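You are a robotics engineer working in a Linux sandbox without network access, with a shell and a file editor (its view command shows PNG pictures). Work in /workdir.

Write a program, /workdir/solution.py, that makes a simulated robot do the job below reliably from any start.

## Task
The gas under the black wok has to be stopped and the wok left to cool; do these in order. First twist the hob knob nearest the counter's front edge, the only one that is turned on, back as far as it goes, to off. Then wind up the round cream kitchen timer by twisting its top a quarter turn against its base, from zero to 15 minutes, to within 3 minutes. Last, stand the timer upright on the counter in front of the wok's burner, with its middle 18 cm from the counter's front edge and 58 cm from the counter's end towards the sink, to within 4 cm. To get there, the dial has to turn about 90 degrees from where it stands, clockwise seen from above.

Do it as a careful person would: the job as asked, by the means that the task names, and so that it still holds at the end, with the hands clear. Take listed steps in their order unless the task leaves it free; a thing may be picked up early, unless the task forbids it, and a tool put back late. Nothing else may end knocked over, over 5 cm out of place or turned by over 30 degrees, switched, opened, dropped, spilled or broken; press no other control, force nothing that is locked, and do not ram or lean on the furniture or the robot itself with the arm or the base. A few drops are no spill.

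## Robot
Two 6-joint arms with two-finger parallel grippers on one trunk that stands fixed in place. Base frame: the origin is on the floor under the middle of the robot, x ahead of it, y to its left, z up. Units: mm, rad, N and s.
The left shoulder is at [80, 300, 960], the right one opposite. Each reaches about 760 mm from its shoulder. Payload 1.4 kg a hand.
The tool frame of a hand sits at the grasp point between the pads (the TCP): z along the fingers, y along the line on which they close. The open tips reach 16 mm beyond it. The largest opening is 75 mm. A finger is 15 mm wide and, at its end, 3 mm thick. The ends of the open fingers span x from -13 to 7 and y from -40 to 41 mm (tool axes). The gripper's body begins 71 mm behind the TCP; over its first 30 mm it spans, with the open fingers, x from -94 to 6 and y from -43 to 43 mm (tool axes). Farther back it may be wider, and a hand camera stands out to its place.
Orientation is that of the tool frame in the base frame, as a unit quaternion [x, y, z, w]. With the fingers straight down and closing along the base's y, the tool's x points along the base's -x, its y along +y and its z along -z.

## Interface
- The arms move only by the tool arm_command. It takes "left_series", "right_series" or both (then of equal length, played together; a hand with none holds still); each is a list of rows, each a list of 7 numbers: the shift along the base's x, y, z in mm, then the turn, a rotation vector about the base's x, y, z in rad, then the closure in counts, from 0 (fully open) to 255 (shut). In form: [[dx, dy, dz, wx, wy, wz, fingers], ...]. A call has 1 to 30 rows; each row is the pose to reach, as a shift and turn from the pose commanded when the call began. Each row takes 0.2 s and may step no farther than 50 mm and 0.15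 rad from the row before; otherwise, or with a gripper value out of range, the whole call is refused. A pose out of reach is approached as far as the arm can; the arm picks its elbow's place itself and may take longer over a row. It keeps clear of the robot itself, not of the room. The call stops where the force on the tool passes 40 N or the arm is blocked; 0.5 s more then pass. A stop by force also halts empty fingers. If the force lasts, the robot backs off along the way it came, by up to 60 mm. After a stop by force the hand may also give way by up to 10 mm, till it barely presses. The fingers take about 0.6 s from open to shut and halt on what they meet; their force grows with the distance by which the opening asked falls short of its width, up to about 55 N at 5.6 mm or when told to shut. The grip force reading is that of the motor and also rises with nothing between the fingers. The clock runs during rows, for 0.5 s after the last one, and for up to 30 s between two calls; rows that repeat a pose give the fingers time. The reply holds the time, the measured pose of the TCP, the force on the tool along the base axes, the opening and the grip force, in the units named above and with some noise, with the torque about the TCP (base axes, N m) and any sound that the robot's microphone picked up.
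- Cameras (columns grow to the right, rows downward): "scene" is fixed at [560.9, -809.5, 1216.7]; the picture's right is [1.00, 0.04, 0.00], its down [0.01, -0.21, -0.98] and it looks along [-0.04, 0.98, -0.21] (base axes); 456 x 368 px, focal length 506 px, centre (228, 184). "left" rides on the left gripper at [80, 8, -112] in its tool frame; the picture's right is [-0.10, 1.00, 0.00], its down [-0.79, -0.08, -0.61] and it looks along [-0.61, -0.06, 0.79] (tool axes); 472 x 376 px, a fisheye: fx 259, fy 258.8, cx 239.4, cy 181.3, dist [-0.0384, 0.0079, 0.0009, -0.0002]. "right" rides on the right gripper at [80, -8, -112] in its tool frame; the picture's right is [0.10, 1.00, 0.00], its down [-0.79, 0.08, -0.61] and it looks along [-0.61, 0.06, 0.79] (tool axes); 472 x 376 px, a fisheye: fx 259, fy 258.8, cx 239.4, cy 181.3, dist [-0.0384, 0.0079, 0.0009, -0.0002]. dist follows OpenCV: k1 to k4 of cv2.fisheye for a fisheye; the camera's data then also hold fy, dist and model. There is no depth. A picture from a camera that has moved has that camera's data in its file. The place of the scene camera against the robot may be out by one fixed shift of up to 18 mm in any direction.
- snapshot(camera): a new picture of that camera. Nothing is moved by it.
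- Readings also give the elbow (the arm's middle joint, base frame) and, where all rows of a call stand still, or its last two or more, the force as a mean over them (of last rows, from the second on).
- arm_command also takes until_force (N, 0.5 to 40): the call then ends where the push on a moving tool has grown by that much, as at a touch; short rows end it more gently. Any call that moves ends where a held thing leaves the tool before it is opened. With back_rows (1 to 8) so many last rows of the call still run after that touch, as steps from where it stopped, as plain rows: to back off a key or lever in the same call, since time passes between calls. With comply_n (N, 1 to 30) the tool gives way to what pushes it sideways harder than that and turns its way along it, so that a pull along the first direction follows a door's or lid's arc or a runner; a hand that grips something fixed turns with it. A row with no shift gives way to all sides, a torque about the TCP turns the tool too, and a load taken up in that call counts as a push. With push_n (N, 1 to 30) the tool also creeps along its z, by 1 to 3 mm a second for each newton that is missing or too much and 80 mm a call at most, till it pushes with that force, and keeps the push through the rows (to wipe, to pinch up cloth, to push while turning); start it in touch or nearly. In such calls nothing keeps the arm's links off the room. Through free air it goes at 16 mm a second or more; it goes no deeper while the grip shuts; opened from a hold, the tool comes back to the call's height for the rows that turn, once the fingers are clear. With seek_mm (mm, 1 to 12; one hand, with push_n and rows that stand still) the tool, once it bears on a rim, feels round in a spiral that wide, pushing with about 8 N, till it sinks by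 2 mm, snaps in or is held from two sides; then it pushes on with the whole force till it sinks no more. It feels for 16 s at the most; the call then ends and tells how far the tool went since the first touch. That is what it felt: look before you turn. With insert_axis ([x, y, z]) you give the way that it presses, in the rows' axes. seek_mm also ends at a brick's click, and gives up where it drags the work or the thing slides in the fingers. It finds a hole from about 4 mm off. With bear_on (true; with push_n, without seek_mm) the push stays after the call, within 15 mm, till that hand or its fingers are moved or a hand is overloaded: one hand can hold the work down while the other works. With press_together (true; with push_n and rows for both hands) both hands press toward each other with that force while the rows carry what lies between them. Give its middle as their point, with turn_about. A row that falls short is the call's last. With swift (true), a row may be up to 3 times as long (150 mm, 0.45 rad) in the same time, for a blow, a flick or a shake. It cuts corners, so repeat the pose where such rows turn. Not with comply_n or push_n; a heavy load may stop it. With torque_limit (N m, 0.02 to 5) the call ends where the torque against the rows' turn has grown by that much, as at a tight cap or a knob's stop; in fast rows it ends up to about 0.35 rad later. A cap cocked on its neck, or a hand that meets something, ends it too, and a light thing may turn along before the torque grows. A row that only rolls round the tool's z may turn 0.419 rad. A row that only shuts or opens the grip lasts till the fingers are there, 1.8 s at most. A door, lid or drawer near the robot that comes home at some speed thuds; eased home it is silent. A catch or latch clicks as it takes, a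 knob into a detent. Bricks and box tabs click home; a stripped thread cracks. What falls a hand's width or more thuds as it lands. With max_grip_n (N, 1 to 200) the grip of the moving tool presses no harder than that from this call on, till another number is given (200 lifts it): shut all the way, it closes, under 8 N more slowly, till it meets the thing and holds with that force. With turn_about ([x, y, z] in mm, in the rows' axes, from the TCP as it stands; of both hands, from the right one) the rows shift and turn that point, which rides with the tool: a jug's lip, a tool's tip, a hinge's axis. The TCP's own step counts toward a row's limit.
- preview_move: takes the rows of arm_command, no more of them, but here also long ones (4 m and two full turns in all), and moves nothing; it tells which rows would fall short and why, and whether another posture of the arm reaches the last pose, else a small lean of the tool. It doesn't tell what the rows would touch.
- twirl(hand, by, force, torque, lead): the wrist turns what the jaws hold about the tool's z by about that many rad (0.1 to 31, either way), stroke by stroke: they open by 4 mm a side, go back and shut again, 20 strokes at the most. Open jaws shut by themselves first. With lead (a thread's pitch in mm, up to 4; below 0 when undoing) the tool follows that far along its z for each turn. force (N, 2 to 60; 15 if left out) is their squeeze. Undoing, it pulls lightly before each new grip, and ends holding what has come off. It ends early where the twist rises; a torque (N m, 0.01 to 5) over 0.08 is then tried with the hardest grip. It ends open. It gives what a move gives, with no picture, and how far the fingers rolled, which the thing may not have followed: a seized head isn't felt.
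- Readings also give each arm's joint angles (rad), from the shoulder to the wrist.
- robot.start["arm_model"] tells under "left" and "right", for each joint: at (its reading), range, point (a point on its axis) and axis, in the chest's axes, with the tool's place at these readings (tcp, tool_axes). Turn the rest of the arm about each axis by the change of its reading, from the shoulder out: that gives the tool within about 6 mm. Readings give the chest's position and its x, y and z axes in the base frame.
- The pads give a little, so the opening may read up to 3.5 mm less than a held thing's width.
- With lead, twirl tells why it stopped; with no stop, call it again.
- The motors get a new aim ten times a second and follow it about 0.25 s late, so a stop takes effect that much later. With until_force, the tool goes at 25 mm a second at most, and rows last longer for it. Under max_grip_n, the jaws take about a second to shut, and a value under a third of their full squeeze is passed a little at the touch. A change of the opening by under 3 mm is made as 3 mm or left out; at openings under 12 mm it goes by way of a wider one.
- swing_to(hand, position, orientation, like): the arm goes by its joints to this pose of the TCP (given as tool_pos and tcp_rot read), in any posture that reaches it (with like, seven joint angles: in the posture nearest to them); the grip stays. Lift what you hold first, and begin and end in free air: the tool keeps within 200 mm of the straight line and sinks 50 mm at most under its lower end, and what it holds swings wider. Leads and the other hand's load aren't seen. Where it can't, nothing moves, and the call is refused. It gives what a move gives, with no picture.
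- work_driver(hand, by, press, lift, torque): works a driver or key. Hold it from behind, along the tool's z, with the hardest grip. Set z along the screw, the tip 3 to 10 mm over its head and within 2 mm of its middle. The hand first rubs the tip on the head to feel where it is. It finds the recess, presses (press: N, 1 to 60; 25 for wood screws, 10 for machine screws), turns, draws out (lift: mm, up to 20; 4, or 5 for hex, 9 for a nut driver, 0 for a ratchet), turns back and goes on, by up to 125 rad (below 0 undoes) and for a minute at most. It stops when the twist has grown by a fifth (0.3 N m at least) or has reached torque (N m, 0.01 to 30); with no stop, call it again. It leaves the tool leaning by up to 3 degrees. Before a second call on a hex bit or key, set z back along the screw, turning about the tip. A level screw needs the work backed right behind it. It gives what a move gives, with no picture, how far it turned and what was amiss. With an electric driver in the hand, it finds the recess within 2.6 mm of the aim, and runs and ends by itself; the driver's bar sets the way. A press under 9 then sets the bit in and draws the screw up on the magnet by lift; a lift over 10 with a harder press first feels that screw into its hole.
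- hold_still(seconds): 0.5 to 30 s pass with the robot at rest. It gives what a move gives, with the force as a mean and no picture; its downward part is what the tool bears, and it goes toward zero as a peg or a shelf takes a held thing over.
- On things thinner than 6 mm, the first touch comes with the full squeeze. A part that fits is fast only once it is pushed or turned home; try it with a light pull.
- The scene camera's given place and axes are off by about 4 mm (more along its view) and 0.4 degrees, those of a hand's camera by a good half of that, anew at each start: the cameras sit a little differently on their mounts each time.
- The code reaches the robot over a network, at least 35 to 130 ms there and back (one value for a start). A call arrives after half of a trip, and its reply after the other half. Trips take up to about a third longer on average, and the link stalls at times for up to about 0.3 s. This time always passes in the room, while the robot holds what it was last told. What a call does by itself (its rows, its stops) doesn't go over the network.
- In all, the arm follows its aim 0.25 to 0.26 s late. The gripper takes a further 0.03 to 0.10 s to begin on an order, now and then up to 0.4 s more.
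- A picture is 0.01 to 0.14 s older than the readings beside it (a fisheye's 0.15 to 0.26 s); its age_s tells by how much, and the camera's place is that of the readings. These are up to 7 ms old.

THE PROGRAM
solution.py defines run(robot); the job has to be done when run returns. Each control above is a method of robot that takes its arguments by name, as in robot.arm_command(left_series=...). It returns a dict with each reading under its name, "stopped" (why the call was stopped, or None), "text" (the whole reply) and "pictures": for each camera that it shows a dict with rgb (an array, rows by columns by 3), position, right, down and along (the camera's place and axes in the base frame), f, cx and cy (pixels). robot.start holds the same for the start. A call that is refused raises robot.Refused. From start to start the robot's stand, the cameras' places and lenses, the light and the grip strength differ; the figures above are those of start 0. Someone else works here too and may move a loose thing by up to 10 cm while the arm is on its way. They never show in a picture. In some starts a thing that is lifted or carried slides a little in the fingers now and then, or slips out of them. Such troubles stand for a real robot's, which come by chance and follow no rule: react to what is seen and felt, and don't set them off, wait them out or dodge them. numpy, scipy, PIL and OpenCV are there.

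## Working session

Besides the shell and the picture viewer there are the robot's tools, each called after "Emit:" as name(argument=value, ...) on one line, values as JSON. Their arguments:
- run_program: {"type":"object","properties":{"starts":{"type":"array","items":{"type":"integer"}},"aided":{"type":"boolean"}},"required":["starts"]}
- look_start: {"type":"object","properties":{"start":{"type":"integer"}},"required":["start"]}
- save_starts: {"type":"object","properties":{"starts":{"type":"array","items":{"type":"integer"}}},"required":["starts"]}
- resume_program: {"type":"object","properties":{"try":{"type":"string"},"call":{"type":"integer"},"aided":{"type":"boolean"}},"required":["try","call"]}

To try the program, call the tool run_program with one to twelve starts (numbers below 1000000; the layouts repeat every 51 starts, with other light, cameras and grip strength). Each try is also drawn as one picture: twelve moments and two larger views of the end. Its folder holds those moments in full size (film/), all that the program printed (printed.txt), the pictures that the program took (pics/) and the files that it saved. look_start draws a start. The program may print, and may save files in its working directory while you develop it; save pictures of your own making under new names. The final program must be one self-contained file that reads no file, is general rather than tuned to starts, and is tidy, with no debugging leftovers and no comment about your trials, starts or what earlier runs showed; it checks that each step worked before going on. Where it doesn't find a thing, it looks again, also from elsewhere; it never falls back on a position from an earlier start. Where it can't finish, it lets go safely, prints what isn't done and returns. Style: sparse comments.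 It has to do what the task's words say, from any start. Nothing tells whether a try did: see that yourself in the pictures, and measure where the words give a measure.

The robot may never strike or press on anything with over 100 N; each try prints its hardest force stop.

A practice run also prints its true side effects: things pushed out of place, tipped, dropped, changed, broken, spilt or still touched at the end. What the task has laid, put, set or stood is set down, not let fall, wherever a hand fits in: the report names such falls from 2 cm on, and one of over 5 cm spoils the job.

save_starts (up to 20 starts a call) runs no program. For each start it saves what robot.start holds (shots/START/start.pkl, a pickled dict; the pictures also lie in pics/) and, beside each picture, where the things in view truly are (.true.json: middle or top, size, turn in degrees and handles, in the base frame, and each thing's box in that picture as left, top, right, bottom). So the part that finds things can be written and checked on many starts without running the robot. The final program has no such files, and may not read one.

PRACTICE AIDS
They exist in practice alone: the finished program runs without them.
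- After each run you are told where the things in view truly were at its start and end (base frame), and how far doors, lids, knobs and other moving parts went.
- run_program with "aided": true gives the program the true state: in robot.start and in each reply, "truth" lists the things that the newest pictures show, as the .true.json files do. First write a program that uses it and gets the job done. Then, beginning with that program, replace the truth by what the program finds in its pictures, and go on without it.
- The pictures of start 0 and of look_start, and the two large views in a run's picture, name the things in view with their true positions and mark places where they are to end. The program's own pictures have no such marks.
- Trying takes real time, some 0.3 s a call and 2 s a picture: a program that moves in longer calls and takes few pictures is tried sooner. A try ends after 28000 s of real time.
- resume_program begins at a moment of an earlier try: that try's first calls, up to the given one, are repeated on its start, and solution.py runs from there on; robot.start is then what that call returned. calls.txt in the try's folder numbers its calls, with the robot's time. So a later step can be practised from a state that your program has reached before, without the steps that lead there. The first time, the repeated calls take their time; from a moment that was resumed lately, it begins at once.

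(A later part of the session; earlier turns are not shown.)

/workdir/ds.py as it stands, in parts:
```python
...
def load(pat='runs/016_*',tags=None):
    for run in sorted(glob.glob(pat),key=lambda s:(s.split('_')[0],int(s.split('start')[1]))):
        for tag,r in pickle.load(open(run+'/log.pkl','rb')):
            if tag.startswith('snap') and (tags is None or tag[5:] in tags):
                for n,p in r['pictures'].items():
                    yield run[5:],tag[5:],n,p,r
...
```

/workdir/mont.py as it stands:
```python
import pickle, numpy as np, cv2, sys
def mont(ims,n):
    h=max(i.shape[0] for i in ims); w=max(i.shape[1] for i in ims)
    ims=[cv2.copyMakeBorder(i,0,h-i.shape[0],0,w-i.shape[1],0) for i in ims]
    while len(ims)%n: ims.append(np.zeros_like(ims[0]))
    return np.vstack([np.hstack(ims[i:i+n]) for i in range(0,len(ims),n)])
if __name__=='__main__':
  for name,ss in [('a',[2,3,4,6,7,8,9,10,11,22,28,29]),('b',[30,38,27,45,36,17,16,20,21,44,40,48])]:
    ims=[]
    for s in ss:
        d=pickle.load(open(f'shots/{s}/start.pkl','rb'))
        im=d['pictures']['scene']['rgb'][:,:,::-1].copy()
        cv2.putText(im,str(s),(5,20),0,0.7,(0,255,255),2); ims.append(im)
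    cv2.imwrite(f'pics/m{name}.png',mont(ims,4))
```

```bash
cd /workdir; for s in 7 10; do echo ==== $s; awk '/== measure_counter/{f=1} f' runs/017_start$s/detail.txt | cut -c1-170 | head -$((s==7?70:36)); done
```

```text
==== 7
== measure_counter
  t72 r [-87.9  -1.9  68.6] [ 0.1 -2.3 -4.6] 0 -> [400.7, -282.9, 1123.3] F [0.6, -1.0, -1.5] w 75.0 
SNAP 6 right ([490.0, -50.0, 922.0], -90.0, 0) 0.0 0.1
    skew [ 0. -1.  1.]
    find_border -407.4569117255877
  t74 r [-100.7  -57.1  -73.3] [-0.1 15.3 -0.1] 0 -> [301.3, -338.4, 1053.7] F [2.1, 1.3, 2.0] w 75.0 
  t77 l [ 136.7 -121.    30.6] [-16.1 -25.5 -63.6] 0 -> [438.2, 183.1, 1059.9] F [-5.9, 2.5, -4.9] w 75.0 
SNAP 7 left ([490.0, -50.0, 922.0], -90.0, 0) 0.0 0.1
    skew [-0.5 -6.  -2. ]
    find_border 216.14168380406
== locate_timer
  t79 l [-58.2   6.9  70.1] [-10.2  -7.3  19.1] 0 -> [382.2, 186.6, 1126.9] F [3.0, 0.8, 3.3] w 75.0 
SNAP 8 left ([490.0, -50.0, 922.0], -90.0, 0) 0.0 0.1
    skew [ 0.5 -4.5 -2. ]
    search 1.18 [498.6 -59.8 888.7] | 1.07 [ 248.9 -157.2  898.8] | 0.93 [ 248.8 -163.3  914.7] | 0.92 [ 248.3 -172.1  863.1]
== face_timer
  t82 l [  37.9 -181.  -123.4] [-10.   -6.6   8.9] 0 -> [417.9, 8.6, 1009.7] F [1.0, 0.9, 2.7] w 75.0 
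  t83 l [ 2.2 -3.  -6.2] [ 0.1  0.8 -0.1] 0 -> [419.3, 6.9, 999.0] F [-1.9, 1.4, -1.0] w 75.0 
  t84 l [ 0.8 -1.3  4.5] [-0.7 -0.3  0. ] 0 -> [421.4, 5.5, 1003.7] F [-3.8, 2.7, -3.5] w 75.0 
SNAP 9 left ([490.0, -50.0, 922.0], -90.0, 0) 0.0 0.1
    skew [ 0.  -4.5 -2. ]
    search 2.09 [500.3 -50.1 897.4] | 2.08 [500.5 -50.3 897.3] | 2.06 [499.7 -49.3 897.7] | 0.72 [398.8  50.7 904. ]
  t86 l [0.4 9.8 8.5] [ 0.   0.  -0.1] 0 -> [420.5, 11.1, 1005.1] F [-0.6, -0.8, -3.6] w 75.0 
  t87 l [1.3 4.2 7.1] [-0.1 -0.8 -0.1] 0 -> [421.5, 14.6, 1012.9] F [-1.1, 0.1, -1.4] w 75.0 
SNAP 10 left ([490.0, -50.0, 922.0], -90.0, 0) 0.0 0.1
    skew [ 0.  -4.5 -2.5]
    search 2.24 [502.4 -49.1 897. ] | 1.48 [515.1 -62.3 889.7] | 0.65 [376.7  28.1 910.9] | 0.63 [464.1 -17.4 916.3]
  t89 l [ 38.6 -28.4 -38.2] [ 0.  -0.  -0.4] 0 -> [457.2, -11.1, 981.2] F [-3.4, 1.8, -0.5] w 75.0 
  t90 l [ 2.9 -2.7 -6.5] [ 0.   0.  -0.1] 0 -> [460.7, -14.1, 976.2] F [-5.6, 3.5, -1.5] w 75.0 
SNAP 11 left ([490.0, -50.0, 922.0], -90.0, 0) 0.0 0.1
    skew [ 0. -4. -2.]
    search 1.56 [500.9 -50.2 897.1] | 1.54 [501.4 -50.5 896.9] | 1.45 [502.1 -50.1 897.3] | 0.26 [476.2 -52.  901.7]
    read_dial 2.0
== carry [306.1 172.5]
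  t93 l [ 19.  -18.5 -23. ] [0.  0.2 0. ] 0 -> [480.1, -31.5, 953.0] F [-3.8, 3.4, -0.6] w 75.0 
SNAP 12 left ([490.0, -50.0, 922.0], -90.0, 0) 0.0 0.1
    skew [ 0.  -3.  -2.5]
    search 1.44 [499.2 -50.5 898.6] | 1.30 [499.7 -51.3 898.1] | 0.24 [548.9 -85.2 921.1] | -0.20 [530.  -73.9 873.6]
  t95 l [ 19.1 -19.  -19.9] [-0.1  0.2  0.3] 0 -> [499.9, -49.2, 933.0] F [-3.3, 3.8, -0.5] w 75.0 
  t96 l [0 0 0] [0. 0. 0.] 255 -> [500.9, -50.5, 933.8] F [-1.0, 1.0, 0.7] w 60.2 
  t98 l [ 0.  0. 22.] [0.2 0.  0.2] 255 -> [497.2, -46.5, 938.7] F [0.4, 0.7, -2.6] w 60.2 
  t99 l [ 3.7 -4.  17.1] [-1.7 -1.8 -0. ] 255 -> [499.9, -48.9, 944.4] F [0.5, -0.7, -3.9] w 60.2 
  t101 l [ 1.  -1.6 11.4] [-0.9 -1.2 -0.1] 255 -> [501.7, -51.9, 953.2] F [-3.4, 3.1, -4.2] w 60.2 
  t105 l [-195.6  224.4    2.6] [-0.1 -0.2 -0.1] 255 -> [309.4, 167.5, 979.0] F [2.0, -2.0, 0.1] w 60.2 
  t107 l [ -3.3   5.  -23.2] [ 2.4  1.7 -0.2] 255 -> [302.5, 173.2, 955.9] F [1.4, -0.1, 0.1] w 60.2 
  t108 l [ 3.6 -0.7 -0.1] [-0.  -0.4  0.2] 255 -> [304.8, 173.2, 954.5] F [-0.4, 0.5, 0.0] w 60.2 
  t110 l [ -0.  -0. -22.] [0. 0. 0.] 255 -> [306.2, 172.5, 934.4] F [-0.5, 0.0, 0.2] w 60.2 
  t111 l [-0. -0. -8.] [0. 0. 0.] 255 -> [309.4, 171.1, 931.1] F [-1.7, 0.2, 2.0] w 60.2 
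  t112 l [-0. -0. -8.] [0. 0. 0.] 255 -> [314.8, 169.6, 931.1] F [-2.0, -1.5, 3.6] w 60.2 
  t113 l [0 0 0] [0. 0. 0.] 0 -> [313.9, 169.6, 927.5] F [-1.6, -0.3, 0.8] w 75.0 
  t115 l [-41.4  35.2  46.8] [0.6 2.6 0.1] 0 -> [270.2, 204.7, 967.3] F [0.6, -2.5, -2.2] w 75.0  heard: thud
== face_timer
  t117 l [  2.2 -14.4  15.6] [ 6.4  6.5 12.1] 0 -> [273.2, 191.3, 984.2] F [-0.4, 1.8, -2.6] w 75.0 
SNAP 13 left ([-652.0, 379.0, 31.0], -9.0, 90) 1.6 0.1
    skew [ 0. -4. -2.]
    search 0.24 [320.1 173.3 908.8] | 0.12 [323.8 195.2 900.1] | 0.02 [310.6 157.3 906.9] | -0.04 [308.  178.2 908.4]
  t118 l [0 0 0] [0. 0. 0.] 0 -> [273.2, 191.2, 984.3] F [-0.7, 1.5, -1.7] w 75.0 
  t120 l [-37.9  18.7  45.7] [0. 0. 0.] 0 -> [236.1, 208.3, 1029.2] F [1.8, 1.4, -2.6] w 75.0 
== locate_timer
  t122 l [143.9 -18.3 100.8] [  2.4   1.3 -19.8] 0 -> [378.5, 190.0, 1133.8] F [-2.8, -0.2, -3.0] w 75.0 
SNAP 14 left ([-1114.0, 450.0, 31.0], 171.0, 90) 1.1 0.1
    skew [ 0.  -4.5 -2.5]
    search 1.07 [ 240.8 -187.7  909.9] | 1.03 [ 243.3 -161.1  904.8] | 0.98 [ 241.5 -175.3  869.2] | 0.82 [340.8  59.6 853.5]
== face_timer
  t126 l [-173.1 -279.5 -112. ] [-13.3  -3.7 -22. ] 0 -> [205.5, -87.0, 1025.3] F [0.8, 0.5, 1.1] w 75.0 
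  t127 l [-0.1 -2.5 -3.5] [ 0.3 -0.2  0.4] 0 -> [206.1, -89.8, 1021.3] F [0.8, 0.8, 2.7] w 75.0 
SNAP 15 left ([-1114.0, 450.0, 31.0], 171.0, 90) 1.0 0.1
    skew [-0.5 -3.5 -2. ]
    search 0.95 [201.  -85.8 888. ] | 0.54 [230.5 -60.1 902.1] | 0.51 [297.6 -71.4 933. ] | 0.19 [345.2 -98.4 916.1]
  t130 l [-40.4 102.2 -21.4] [0. 0. 0.] 0 -> [168.2, 8.9, 1000.1] F [3.2, -2.5, 0.9] w 75.0 
==== 10
== measure_counter
  t73 r [-86.1  -4.2  67.1] [ 0.4 -1.5 -4.4] 0 -> [401.3, -280.0, 1121.6] F [-0.4, -0.8, -2.5] w 74.5 
SNAP 6 right ([490.0, -50.0, 922.0], -90.0, 0) 0.0 0.1
    skew [ 2.  -0.5 -1.5]
    find_border -400.39449064582135
  t75 r [-101.3  -60.   -71.6] [-0.3 15.  -0.5] 0 -> [300.2, -339.4, 1055.5] F [5.3, 0.2, 3.6] w 74.5 
  t78 l [ 133.1 -120.5   27.3] [-15.6 -24.7 -63.6] 0 -> [438.9, 181.6, 1059.9] F [-4.6, 1.0, -2.8] w 75.0 
SNAP 7 left ([490.0, -50.0, 922.0], -90.0, 0) 0.0 0.1
    skew [-1.5  1.5  0. ]
    find_border 314.52317845217544
== locate_timer
  t80 l [-58.9   8.4  70.1] [-10.5  -6.8  19.5] 0 -> [379.5, 186.0, 1126.8] F [2.0, -0.7, 3.8] w 75.0 
SNAP 8 left ([490.0, -50.0, 922.0], -90.0, 0) 0.0 0.1
    skew [-1.   2.5 -0.5]
    search 1.09 [500.  197.3 860.5] | 0.96 [525.2 194.9 824.2] | 0.89 [491.8 -47.9 908.2] | 0.69 [459.2 240.6 942.6]
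== face_timer
  t83 l [  19.5   31.7 -152.5] [ -4.4 -12.2  33.1] 0 -> [400.8, 221.0, 978.4] F [0.9, 0.2, 2.0] w 75.0 
  t84 l [-1.8 -3.3 -4.1] [-0.3  0.4 -0.2] 0 -> [398.7, 217.1, 975.4] F [-0.1, 1.4, 1.4] w 75.0 
SNAP 9 left ([490.0, -50.0, 922.0], -90.0, 0) 0.0 0.1
    skew [-1.   2.5 -1.5]
    search 0.45 [393.4 236.3 844.8] | 0.40 [380.  230.1 855.6] | 0.36 [368.1 266.3 873.3] | 0.35 [372.5 257.6 868.5]
  t86 l [0 0 0] [0. 0. 0.] 0 -> [398.4, 217.0, 975.1] F [0.1, 1.0, 1.1] w 75.0 
  t88 l [-70.2  13.9  54.9] [0. 0. 0.] 0 -> [328.2, 231.7, 1023.8] F [0.6, 1.4, -2.3] w 75.0 
== locate_timer
  t90 l [ 51.8 -41.7 106.2] [  4.8  11.4 -32.1] 0 -> [379.4, 188.3, 1132.4] F [-5.1, 0.9, -7.8] w 75.0 
SNAP 10 left ([490.0, -50.0, 922.0], -90.0, 0) 0.0 0.1
    skew [-1.  3. -1.]
    search 1.10 [513.7 185.1 840.6] | 0.90 [485.3 -41.6 912.2] | 0.69 [460.8 231.3 938. ] | 0.67 [475.  192.5 869.2]
== face_timer
  t93 l [  30.8   18.8 -181.8] [ -5.5 -13.2  31.1] 0 -> [409.6, 208.7, 954.8] F [-3.4, 0.3, 0.0] w 75.0 
  t94 l [ 0.6 -1.6 -4.2] [-0.   0.   0.2] 0 -> [410.9, 207.4, 951.0] F [0.2, 1.0, 2.1] w 75.0 
SNAP 11 left ([490.0, -50.0, 922.0], -90.0, 0) 0.0 0.1
    skew [-0.5  3.  -0.5]
    search 0.47 [393.1 205.9 824.3] | 0.35 [626.6 157.6 829.4] | 0.32 [381.5 272.8 849.6] | 0.28 [656.1 259.9 844. ]
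  t96 l [0 0 0] [0. 0. 0.] 0 -> [410.8, 207.3, 950.9] F [-0.4, 0.7, 2.9] w 75.0 
  t98 l [-87.5  19.1  63.9] [0. 0. 0.] 0 -> [323.7, 227.3, 1006.9] F [0.4, 0.8, -1.7] w 75.0 
```

```bash
cd /workdir; cat > lv.py <<'E'
import sys,pickle,cv2,numpy as np
from mont import mont
ims=[]
for spec in sys.argv[2:]:
    run,ids=spec.split(':'); L=pickle.load(open('runs/%s/log.pkl'%run,'rb'))
    for i in ids.split(','):
        for k in (range(int(i.split('-')[0]),int(i.split('-')[1])+1) if '-' in i else [int(i)]):
            if k>=len(L): continue
            im=L[k]['pic']['rgb'][::-1,::-1,::-1].copy(); cv2.putText(im,'%s %d'%(run[9:],k),(5,20),0,0.6,(0,255,255),2); ims.append(im)
cv2.imwrite('pics/m.png',mont(ims,int(sys.argv[1])))
E
grep -n -A3 "measure_counter" runs/017_start6/detail.txt | grep SNAP; python lv.py 4 017_start6:7-10 017_start7:7-10 017_start10:7-10
```

```text
72-SNAP 6 right ([540.0, 0.0, 922.0], -90.0, 0) 0.0 0.4
```

View /workdir/pics/m.png

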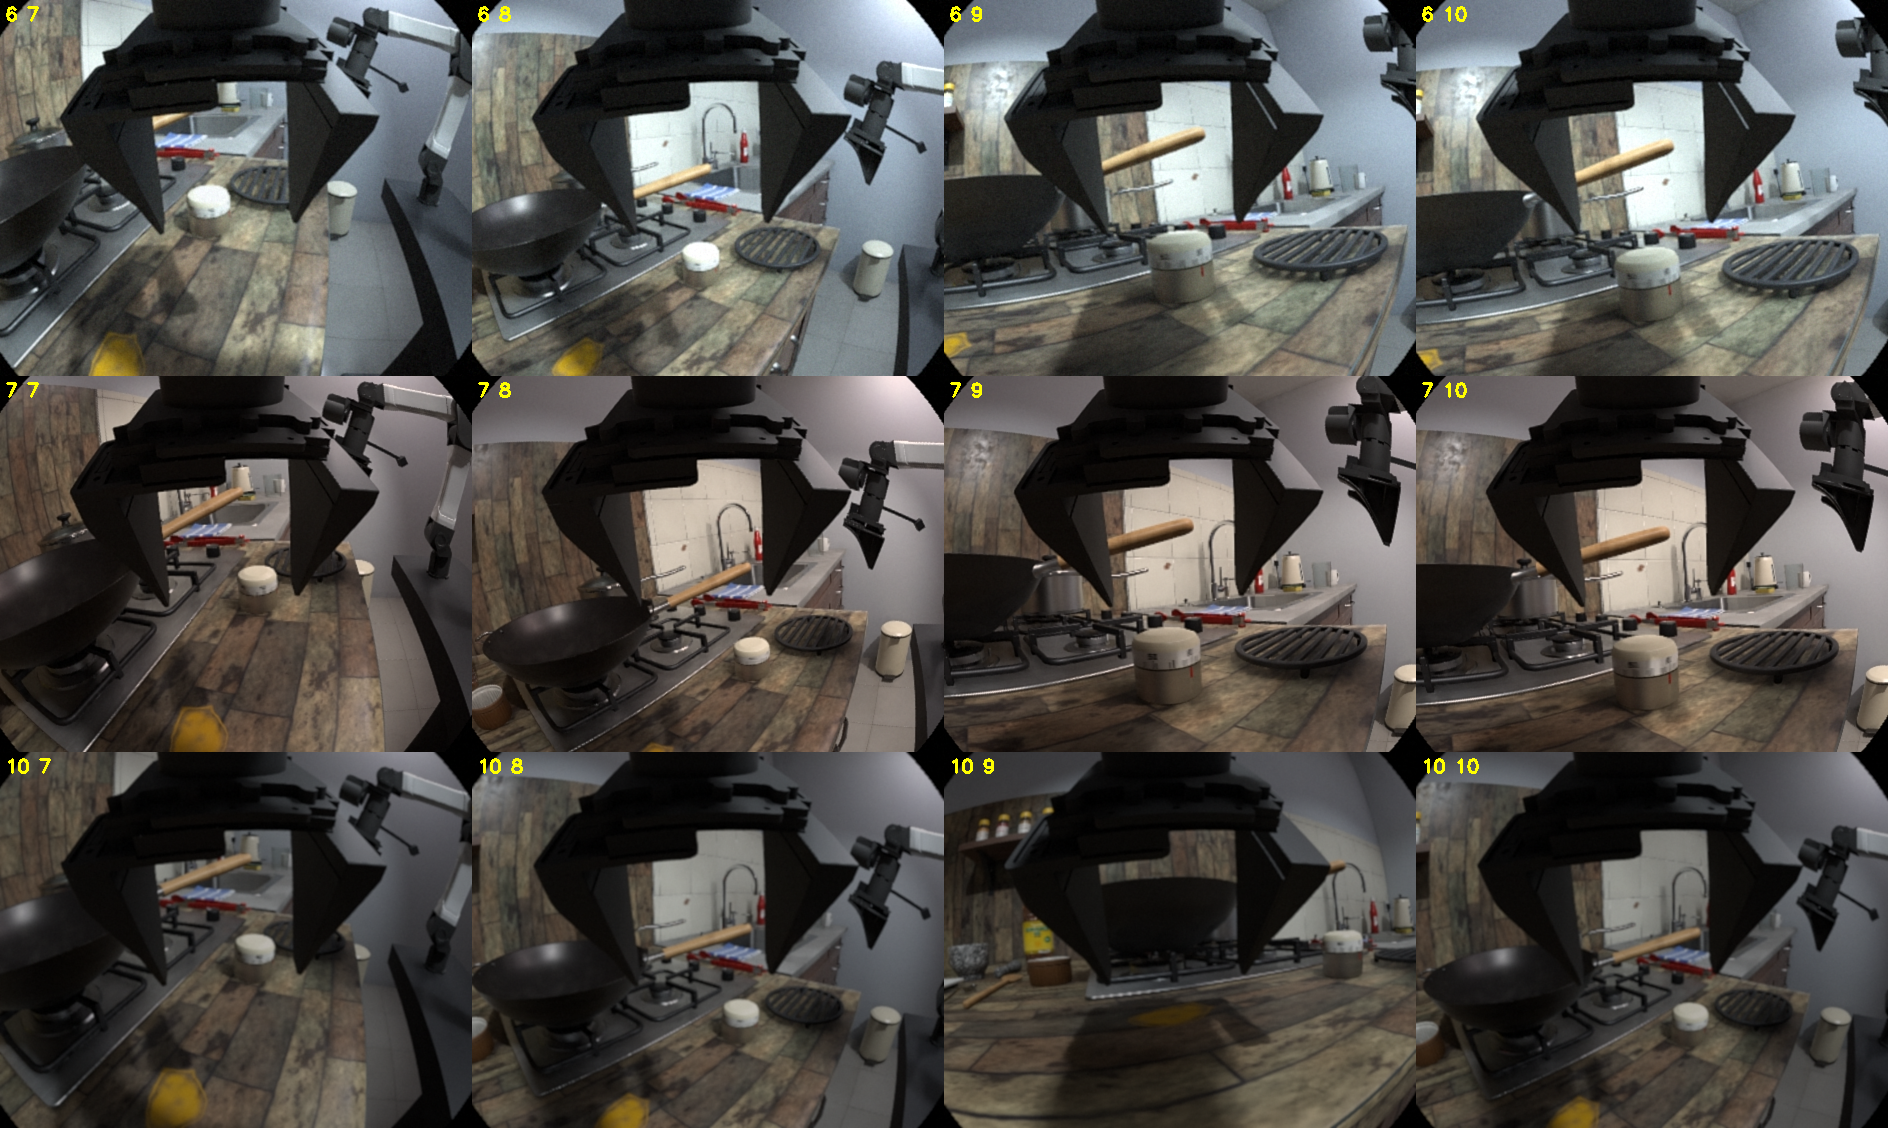

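```bash
cd /workdir; python - <<'E'
import pickle
for i,e in enumerate(pickle.load(open('runs/017_start6/log.pkl','rb'))): print(i,e['known']['trivet']['centre'],end=' ')
E
echo; cut -c1-150 runs/017_start6/detail.txt | sed -n '8,66p' | grep -v skew; echo ...; awk '/== carry/{f=1} f' runs/017_start6/detail.txt | cut -c1-120 | grep -v skew | head -75
```

```text
0 [475.0, -170.0, 914.0] 1 [475.0, -170.0, 914.0] 2 [475.0, -170.0, 914.0] 3 [475.0, -170.0, 914.0] 4 [475.0, -170.0, 914.0] 5 [467.0, -162.0, 914.0] 6 [467.0, -162.0, 914.0] 7 [467.0, -162.0, 914.0] 8 [467.0, -162.0, 914.0] 9 [467.0, -162.0, 914.0] 10 [467.0, -162.0, 914.0] 11 [467.0, -162.0, 914.0] 12 [467.0, -162.0, 914.0] 13 [467.0, -162.0, 914.0] 14 [467.0, -162.0, 914.0] 15 [467.0, -162.0, 914.0] 16 [467.0, -162.0, 914.0] 17 [467.0, -162.0, 914.0] 18 [467.0, -162.0, 914.0] 19 [467.0, -162.0, 914.0] 20 [467.0, -162.0, 914.0] 21 [467.0, -162.0, 914.0] 
== view_knob
  t9 r [145.5  53.  -66.5] [0.2 0.2 5.2] 0 -> [546.4, -229.7, 1059.2] F [-7.0, -2.1, -4.1] w 75.0 
SNAP 1 right ([540.0, 0.0, 922.0], -90.0, 0) 0.0 90.0
    search 1.94 [ 983.4 -204.4  896.3] | 1.94 [ 981.8 -204.5  897. ] | 1.91 [ 821.1 -207.7  911.4] | 1.91 [ 823.8 -207.4  909.8]
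    find_front_knob [ 703.5 -207.   910. ]
== turn_knob
  t13 r [ 86.2  21.5 -69.8] [  0.7 -16.8  -3.7] 0 -> [633.1, -208.8, 989.6] F [4.9, 0.1, 2.3] w 75.0 
SNAP 2 right ([540.0, 0.0, 922.0], -90.0, 0) 0.0 90.0
    search 1.57 [ 707.  -206.4  904.6] | 1.45 [ 703.6 -206.4  906.6] | 1.30 [ 704.8 -206.7  900.8] | 1.05 [ 703.1 -206.7  896.4]
  t15 r [ 42.4   1.8 -36.4] [-0.1  0.1 -0.3] 0 -> [674.1, -203.5, 952.3] F [-6.7, -2.0, -1.3] w 75.0 
  t16 r [ 1.4 -3.5  0.9] [ 0.2 -0.1 -0. ] 0 -> [675.4, -205.5, 952.7] F [-7.1, -1.1, -0.9] w 75.0 
SNAP 3 right ([540.0, 0.0, 922.0], -90.0, 0) 0.0 90.0
    search 1.52 [ 706.1 -208.3  907.3] | 1.37 [ 706.9 -208.4  906.1] | 1.36 [ 703.5 -208.3  908.7] | 1.02 [ 700.4 -207.7  906.4]
  t18 r [ 30.7  -2.8 -21.4] [-0.1 -0.1 -0.1] 0 -> [708.6, -208.8, 933.7] F [-9.3, -1.7, -1.1] w 75.0 
  t19 r [-2.5  0.5 -2.4] [-0.4  0.3  0.3] 0 -> [707.0, -208.8, 928.9] F [2.9, 0.2, 0.6] w 75.0 
  t20 r [-0.9  0.5  2.4] [ 0.1 -0.1  0. ] 0 -> [706.7, -209.0, 928.4] F [4.7, -0.2, 1.9] w 75.0 
SNAP 4 right ([540.0, 0.0, 922.0], -90.0, 0) 0.0 90.0
    search 1.51 [ 703.5 -206.8  909.1] | 0.82 [ 705.2 -206.6  906.2] | 0.78 [ 706.7 -206.4  911.5] | 0.48 [ 700.  -207.3  899.1]
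  t21 r [-3.2  2.2  4.7] [-0.  -0.2 -0. ] 0 -> [704.6, -206.9, 927.0] F [-3.3, -0.2, -2.5] w 75.0 
  t22 r [-1.1  0.1  6.1] [ 0.1 -0.5 -0.2] 0 -> [701.5, -207.6, 929.8] F [5.6, 0.7, -1.1] w 75.0 
  t23 r [2.  0.8 3.3] [ 0.3 -0.6 -0. ] 0 -> [701.3, -207.7, 930.6] F [1.1, -0.3, -2.4] w 75.0 
  t27 r [0 0 0] [0. 0. 0.] 255 -> [701.7, -205.0, 933.0] F [8.9, 1.4, 0.5] w 35.2 
  t31 r [0. 0. 0.] [ 0.  0. 30.] 255 -> [704.3, -207.8, 933.0] F [-3.2, 1.3, 0.1] w 35.0 
  t33 r [0 0 0] [0. 0. 0.] 0 -> [703.5, -205.9, 933.4] F [1.8, -0.1, -2.5] w 75.0 
  t34 r [ 0.  -0.9 -0.3] [ -0.    0.6 -29.1] 0 -> [701.4, -209.2, 935.7] F [-3.5, -1.2, -1.1] w 75.0 
  t35 r [ 2.1  2.4 -2.6] [-0.1 -0.4 -0.9] 0 -> [702.3, -206.3, 938.0] F [6.2, 1.0, 0.6] w 75.0 
  t36 r [ 1.2 -0.5 -4.9] [ 0.3  0.2 -0.4] 0 -> [703.2, -206.7, 938.4] F [-5.0, -1.7, -1.4] w 75.0 
  t40 r [0 0 0] [0. 0. 0.] 255 -> [705.3, -204.7, 938.2] F [-5.5, -0.9, 0.3] w 34.2 
  t44 r [0. 0. 0.] [ 0.  0. 30.] 255 -> [707.6, -205.9, 938.2] F [-7.7, 1.6, 0.3] w 34.0 
  t45 r [0 0 0] [0. 0. 0.] 0 -> [705.3, -205.6, 937.6] F [-2.9, 0.7, 0.3] w 74.8 
  t47 r [-1.8 -1.2 -4.5] [ -0.2   0.9 -28.9] 0 -> [707.1, -217.7, 927.2] F [9.5, -0.7, 1.1] w 74.8 
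  t48 r [-3.6 10.9  5.9] [ 0.8  0.  -0.4] 0 -> [703.0, -196.3, 928.3] F [8.6, 1.0, -1.2] w 74.8 
  t50 r [  0.5 -10.5   4.8] [-0.4 -0.1 -0.6] 0 -> [700.5, -202.0, 927.9] F [1.5, 0.8, -1.9] w 74.8 
  t53 r [0 0 0] [0. 0. 0.] 255 -> [699.8, -205.6, 929.9] F [2.3, 1.0, 0.6] w 35.6 
  t57 r [0. 0. 0.] [ 0.  0. 30.] 255 -> [702.3, -208.7, 929.7] F [-16.1, -0.6, 0.0] w 35.2 
  t58 r [0 0 0] [0. 0. 0.] 0 -> [699.9, -205.3, 930.5] F [-2.2, 1.0, -1.6] w 75.0  heard: click
  t60 r [ 3.6 -1.5  2.6] [ -0.2  -1.3 -29.4] 0 -> [703.1, -209.0, 933.8] F [-2.6, -0.3, -1.8] w 75.0 
  t61 r [ 0.4  2.2 -0.7] [ 0.5 -0.3 -0.4] 0 -> [704.3, -207.4, 933.9] F [7.7, 1.7, 0.8] w 75.0 
  t64 r [0 0 0] [0. 0. 0.] 255 -> [704.7, -205.1, 935.0] F [1.9, 0.3, -0.2] w 34.8 
  t66 r [0. 0. 0.] [ 0.  0. 30.] 255 -> [706.8, -205.7, 934.8] F [-10.9, -2.4, -0.2] w 34.2 stopped in row 4 (right hand): the torque grew by the amou
  t67 r [0 0 0] [0. 0. 0.] 0 -> [706.7, -205.5, 935.2] F [-1.5, -0.1, -0.8] w 75.0 
  t68 r [-3.2 -1.3 -2.1] [ 0.1  1.4 -6.1] 0 -> [702.7, -210.0, 932.5] F [-9.2, -2.5, -2.5] w 75.0 
  t69 r [0.8 3.2 0.6] [-0.2  0.1 -0.2] 0 -> [703.4, -205.3, 939.2] F [-8.9, -2.1, -2.2] w 75.0 
  t70 r [ 0.1 -1.5 -6.1] [-0.1  0.3 -0.2] 0 -> [704.4, -205.5, 937.1] F [-1.2, -0.4, 1.1] w 75.0 
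  t74 r [0 0 0] [0. 0. 0.] 255 -> [703.8, -204.2, 931.7] F [-7.6, -1.9, -0.8] w 35.2 
  t75 r [0. 0. 0.] [ 0.  0. 30.] 255 -> [705.6, -205.6, 931.9] F [-3.5, -1.1, -1.9] w 34.8 stopped in row 3 (right hand): the torque grew by the amoun
  t76 r [0 0 0] [0. 0. 0.] 0 -> [705.3, -205.4, 931.5] F [2.1, 0.6, -0.1] w 74.8 
  t78 r [-1.8 -1.4  1.6] [ 0.9  0.1 -3.7] 0 -> [704.4, -207.7, 931.1] F [2.9, 0.2, 0.4] w 74.8 
  t78 r [0 0 0] [0. 0. 0.] 0 -> [704.4, -207.7, 931.1] F [3.3, -0.2, 0.1] w 74.8 
  t81 r [-86.6  -2.3  67.8] [0. 0. 0.] 0 -> [621.3, -210.2, 997.3] F [11.2, 1.3, 1.0] w 74.8 
== view_knob
  t83 r [-87.8 -21.6  61.8] [-1.2 17.8  3.9] 0 -> [529.5, -230.1, 1054.1] F [-1.3, 0.6, -1.1] w 74.8 
SNAP 5 right ([540.0, 0.0, 922.0], -90.0, 0) 0.0 0.4
    search 1.97 [ 827.  -206.7  909.2] | 1.95 [ 825.3 -207.   910.5] | 1.93 [ 701.6 -207.4  911.2] | 1.91 [ 702.8 -207.4  910.6]
...
== carry [453.5 222. ]
  t108 l [ 24.8 -14.5 -17.4] [0.3 0.2 0.2] 0 -> [508.7, 8.8, 976.7] F [-4.2, 2.2, -0.6] w 75.0 
  t109 l [ 4.  -1.8  0.9] [-0.1 -0.4  0.1] 0 -> [514.5, 5.4, 981.4] F [-4.8, 2.5, -1.4] w 75.0 
  t110 l [-1.8  1.6 -3.8] [0.2 0.4 0.3] 0 -> [515.8, 5.0, 982.0] F [-1.0, 1.4, 2.2] w 75.0 
SNAP 12 left ([540.0, 0.0, 922.0], -90.0, 0) 0.0 0.4
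    search 1.44 [539.5  -8.4 923.9] | 1.32 [538.6  -7.7 924.3] | 0.46 [529.8 -20.6 924.9] | -0.15 [550.9 -15.9 945.6]
  t112 l [ 23.7 -13.4 -23.6] [0.3 0.6 0.2] 0 -> [536.1, -6.1, 953.3] F [-5.1, 2.3, -0.5] w 75.0 
  t113 l [ 3.4 -2.3  5.1] [-0.7 -0.7 -0.1] 0 -> [539.7, -8.2, 957.4] F [-2.6, 1.7, -0.1] w 75.0 
  t114 l [0 0 0] [0. 0. 0.] 255 -> [538.9, -9.0, 957.4] F [-4.4, 2.5, -0.8] w 61.0 
  t116 l [ 0.  0. 22.] [-0.1  0.1 -0.1] 255 -> [534.9, -5.0, 960.4] F [-3.2, 2.3, -3.6] w 61.0 
  t118 l [ 4. -4. 19.] [-1.5 -2.2 -0.1] 255 -> [539.8, -8.1, 972.7] F [3.2, -2.8, -2.3] w 61.0 
  t119 l [-0.9 -0.9  6.7] [-0.4 -0.9  0.2] 255 -> [539.6, -9.7, 975.5] F [2.5, -0.7, -3.1] w 61.0 
  t123 l [-86.1 231.7   3.9] [-0.4 -0.5 -0.1] 255 -> [457.5, 218.7, 996.1] F [3.0, -0.8, -1.1] w 60.4 
  t124 l [ -4.    3.3 -16.7] [ 2.   1.1 -0.7] 255 -> [450.5, 221.2, 982.6] F [1.4, -1.0, -1.2] w 60.4 
  t125 l [ 3.   0.8 -3.2] [0.3 0.1 0.4] 255 -> [452.1, 221.8, 982.6] F [0.1, -0.1, 0.0] w 60.4 
  t127 l [ -0.  -0. -22.] [0. 0. 0.] 255 -> [451.2, 223.7, 959.0] F [0.1, -1.1, 0.6] w 60.4 
  t128 l [-0. -0. -8.] [0. 0. 0.] 255 -> [453.3, 223.5, 954.6] F [0.1, -0.1, 1.0] w 60.4 
  t130 l [-0. -0. -8.] [0. 0. 0.] 255 -> [457.3, 222.8, 955.0] F [-1.0, 0.9, 2.9] w 60.4 
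  t131 l [0 0 0] [0. 0. 0.] 0 -> [457.4, 222.5, 954.7] F [-0.3, -0.5, 2.6] w 74.4 
  t133 l [-51.4  29.9  37.7] [0.1 2.7 0. ] 0 -> [406.3, 253.6, 987.1] F [0.6, -0.7, -0.4] w 74.4 
== face_timer
  t134 l [  0.4 -18.4  14.6] [-0.6 10.3 19.9] 0 -> [404.6, 235.2, 1000.5] F [-2.1, 1.3, -2.0] w 74.4 
  t135 l [ 2.1 -0.   1.2] [-0.1  0.4  0.4] 0 -> [406.8, 234.7, 1002.0] F [-2.8, 1.0, -2.1] w 74.4 
SNAP 13 left ([456.0, 227.0, 922.0], -92.0, 0) 0.1 0.4
    search 1.87 [458.6 225.6 917.1] | 0.09 [482.  215.7 936.5] | 0.00 [451.8 227.7 888.3] | -0.07 [436.8 241.4 925.9]
    read_dial 1.5
== twist -95.5 38
  t138 l [51.8 -9.1 30.1] [-5.6 26.  46. ] 0 -> [460.0, 225.2, 1034.1] F [-5.8, 1.6, -3.6] w 74.4 
  t139 l [-1.4  0.4 -2. ] [ 0.2 -0.1 -0.1] 0 -> [460.1, 225.4, 1034.3] F [-0.1, -0.1, 0.6] w 74.4 
  t140 l [-1.5  0.2 -2.2] [ 0.2 -0.1 -0.1] 0 -> [458.8, 225.8, 1027.1] F [4.0, -0.7, 1.9] w 74.4 
SNAP 14 left ([456.0, 227.0, 922.0], -92.0, 0) 0.1 0.4
    search 1.34 [459.7 226.6 908.7] | 1.32 [460.1 226.5 908.3] | 0.47 [426.8 197.8 892.8] | 0.27 [471.5 234.4 913.4]
  t142 l [ 0.9  0.8 -3.4] [-0.4 -0.8 -0.1] 0 -> [460.4, 226.4, 1023.1] F [4.3, -1.3, 2.7] w 74.4 
SNAP 15 left ([456.0, 227.0, 922.0], -92.0, 0) 0.1 0.4
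    search 1.40 [460.5 227.  908.6] | 1.40 [460.6 226.9 908.5] | 0.45 [423.1 193.1 914.7] | 0.25 [472.5 234.7 912.5]
  t143 l [  0.1   0.6 -24.5] [-6.9  7.8 -0.4] 0 -> [459.3, 227.2, 1002.2] F [-8.4, 0.6, -5.4] w 74.4 
  t144 l [ 1.2 -0.2 -3.6] [-0.1  1.2 -0.1] 0 -> [459.8, 227.1, 998.8] F [-6.0, -0.2, -2.1] w 74.4 
SNAP 16 left ([456.0, 227.0, 922.0], -92.0, 0) 0.1 0.4
    search 1.34 [459.9 226.4 908.6] | 1.33 [459.8 226.4 908.9] | 0.38 [453.7 222.5 924.8] | 0.16 [470.4 232.9 914.3]
  t146 l [  0.1  -0.7 -31.2] [0.  0.1 0.4] 0 -> [460.9, 228.0, 962.3] F [3.1, -1.2, 1.0] w 74.4 
  t148 l [-1.  -1.6  5.3] [-0.1 -0.9  0. ] 0 -> [459.7, 225.9, 966.1] F [7.4, -1.1, 2.9] w 74.4 
  t149 l [0 0 0] [0. 0. 0.] 255 -> [460.0, 226.3, 965.9] F [3.9, -0.2, 0.8] w 60.8 
  t151 l [ -0.  -0. -38.] [0. 0. 0.] 255 -> [456.9, 226.0, 965.3] F [1.8, 0.3, 15.5] w 60.8 
  t156 l [0. 0. 0.] [  0.9  -1.6 -95.5] 255 -> [457.0, 228.3, 964.5] F [-8.5, 0.6, 9.3] w 60.8 
  t158 l [ 0.  0. 32.] [0. 0. 0.] 255 -> [458.4, 227.8, 966.9] F [-7.8, 0.9, -4.5] w 60.8 
  t159 l [0 0 0] [0. 0. 0.] 0 -> [459.5, 227.0, 968.0] F [-4.6, -0.3, -2.1] w 74.8 
  t161 l [ 0.4 -0.6 50.6] [0. 0. 0.] 0 -> [475.1, 223.1, 1017.9] F [0.2, 0.3, -1.3] w 74.8 
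  t162 l [-15.2   3.3   0.7] [1.  4.4 0.1] 0 -> [475.2, 223.3, 1017.8] F [-3.9, 1.3, -3.7] w 74.8  left hand out of reac
  t163 l [-15.3   3.1   0.8] [1.  4.4 0. ] 0 -> [471.5, 224.2, 1012.1] F [-0.9, -0.3, -2.7] w 74.8  left hand out of rea
== face_timer
  t166 l [-104.8   14.9   20.8] [-16.6 -27.5  47.6] 0 -> [350.6, 240.5, 1034.8] F [2.2, 1.2, 2.2] w 74.8 
  t166 l [16.1 -1.4 -1.9] [ 1.8 -2.9  1.7] 0 -> [365.6, 239.3, 1034.9] F [-0.7, 2.1, 1.7] w 74.8 
  t168 l [ 1.1 -0.2 -2. ] [ 0.1  0.6 -0.3] 0 -> [366.3, 239.0, 1031.8] F [-0.1, 0.1, 1.3] w 74.8 
SNAP 17 left ([457.0, 230.0, 922.0], -93.0, 0) 94.0 0.4
    search 1.37 [460.8 229.3 917.5] | 1.36 [460.2 229.6 917.9] | 0.57 [335.4 200.8 895. ] | 0.57 [360.3 254.5 894.9]
  t169 l [ 1.4  3.1 10. ] [ 0.1  0.1 -0.2] 0 -> [366.4, 241.3, 1039.9] F [-3.3, -1.0, -2.5] w 74.8 
  t170 l [1.3 0.8 1.9] [-0.1 -0.1  0. ] 0 -> [368.6, 242.1, 1041.6] F [-2.2, -1.4, -2.2] w 74.8 
SNAP 18 left ([457.0, 230.0, 922.0], -93.0, 0) 93.7 0.4
    search 1.27 [455.1 230.5 918.6] | 0.53 [339.3 214.8 910.7] | 0.48 [353.5 253.5 914.6] | 0.43 [357.3 266.4 910.9]
  t172 l [ 36.3  -4.7 -40.2] [-0. -0.  0.] 0 -> [404.7, 236.8, 1004.8] F [0.3, 0.3, 2.4] w 74.8 
  t173 l [ 0.2  0.6 -3.4] [-0.1  0.3 -0.1] 0 -> [405.6, 236.7, 1001.8] F [-0.3, -0.2, 2.1] w 74.8 
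SNAP 19 left ([457.0, 230.0, 922.0], -93.0, 0) 93.4 0.4
    search 1.68 [459.2 229.3 917. ] | 0.33 [472.9 223.8 941.3] | 0.06 [431.7 233.4 903.3] | -0.03 [444.7 222.7 921.6]
    read_dial 93.5
== carry [543.5 222. ]
  t176 l [ 28.5  -4.  -26.2] [ 0.   0.3 -0.1] 0 -> [431.4, 234.1, 970.5] F [-4.2, 0.4, -2.1] w 74.8 
  t176 l [ 2.7 -1.4  5.1] [-0.1 -1.3  0.1] 0 -> [434.4, 233.6, 973.3] F [-1.0, -0.1, -1.8] w 74.8 
  t178 l [-0.3 -0.9  2.3] [ 0.1 -0.4  0.1] 0 -> [434.4, 232.7, 973.7] F [-0.4, -0.6, -1.6] w 74.8 
SNAP 20 left ([457.0, 230.0, 922.0], -93.0, 0) 93.0 0.4
    search 1.70 [460.8 228.5 916.8] | 0.88 [460.1 231.2 917.3] | 0.39 [460.1 224.7 917.2] | 0.05 [441.5 231.5 895.6]
  t180 l [ 26.4  -4.2 -22.4] [ 0.2 -0.3  0.1] 0 -> [459.8, 228.4, 956.8] F [-2.8, 0.7, 0.8] w 74.8 
  t181 l [ 1.   0.1 -5.5] [-0.   0.5  0. ] 0 -> [463.1, 228.3, 954.6] F [-1.7, 0.1, 0.0] w 74.8 
  t182 l [-2.3  0.2 -3.3] [ 0.2  0.9 -0. ] 0 -> [462.0, 228.0, 951.7] F [-2.8, 0.0, -0.2] w 74.8 
  t183 l [0 0 0] [0. 0. 0.] 255 -> [461.7, 227.9, 950.4] F [-1.4, -0.3, 0.1] w 60.6 
  t184 l [ 0.  0. 22.] [-0.1  0.   0. ] 255 -> [455.3, 229.6, 955.9] F [-0.5, -0.8, -4.3] w 60.6 
```

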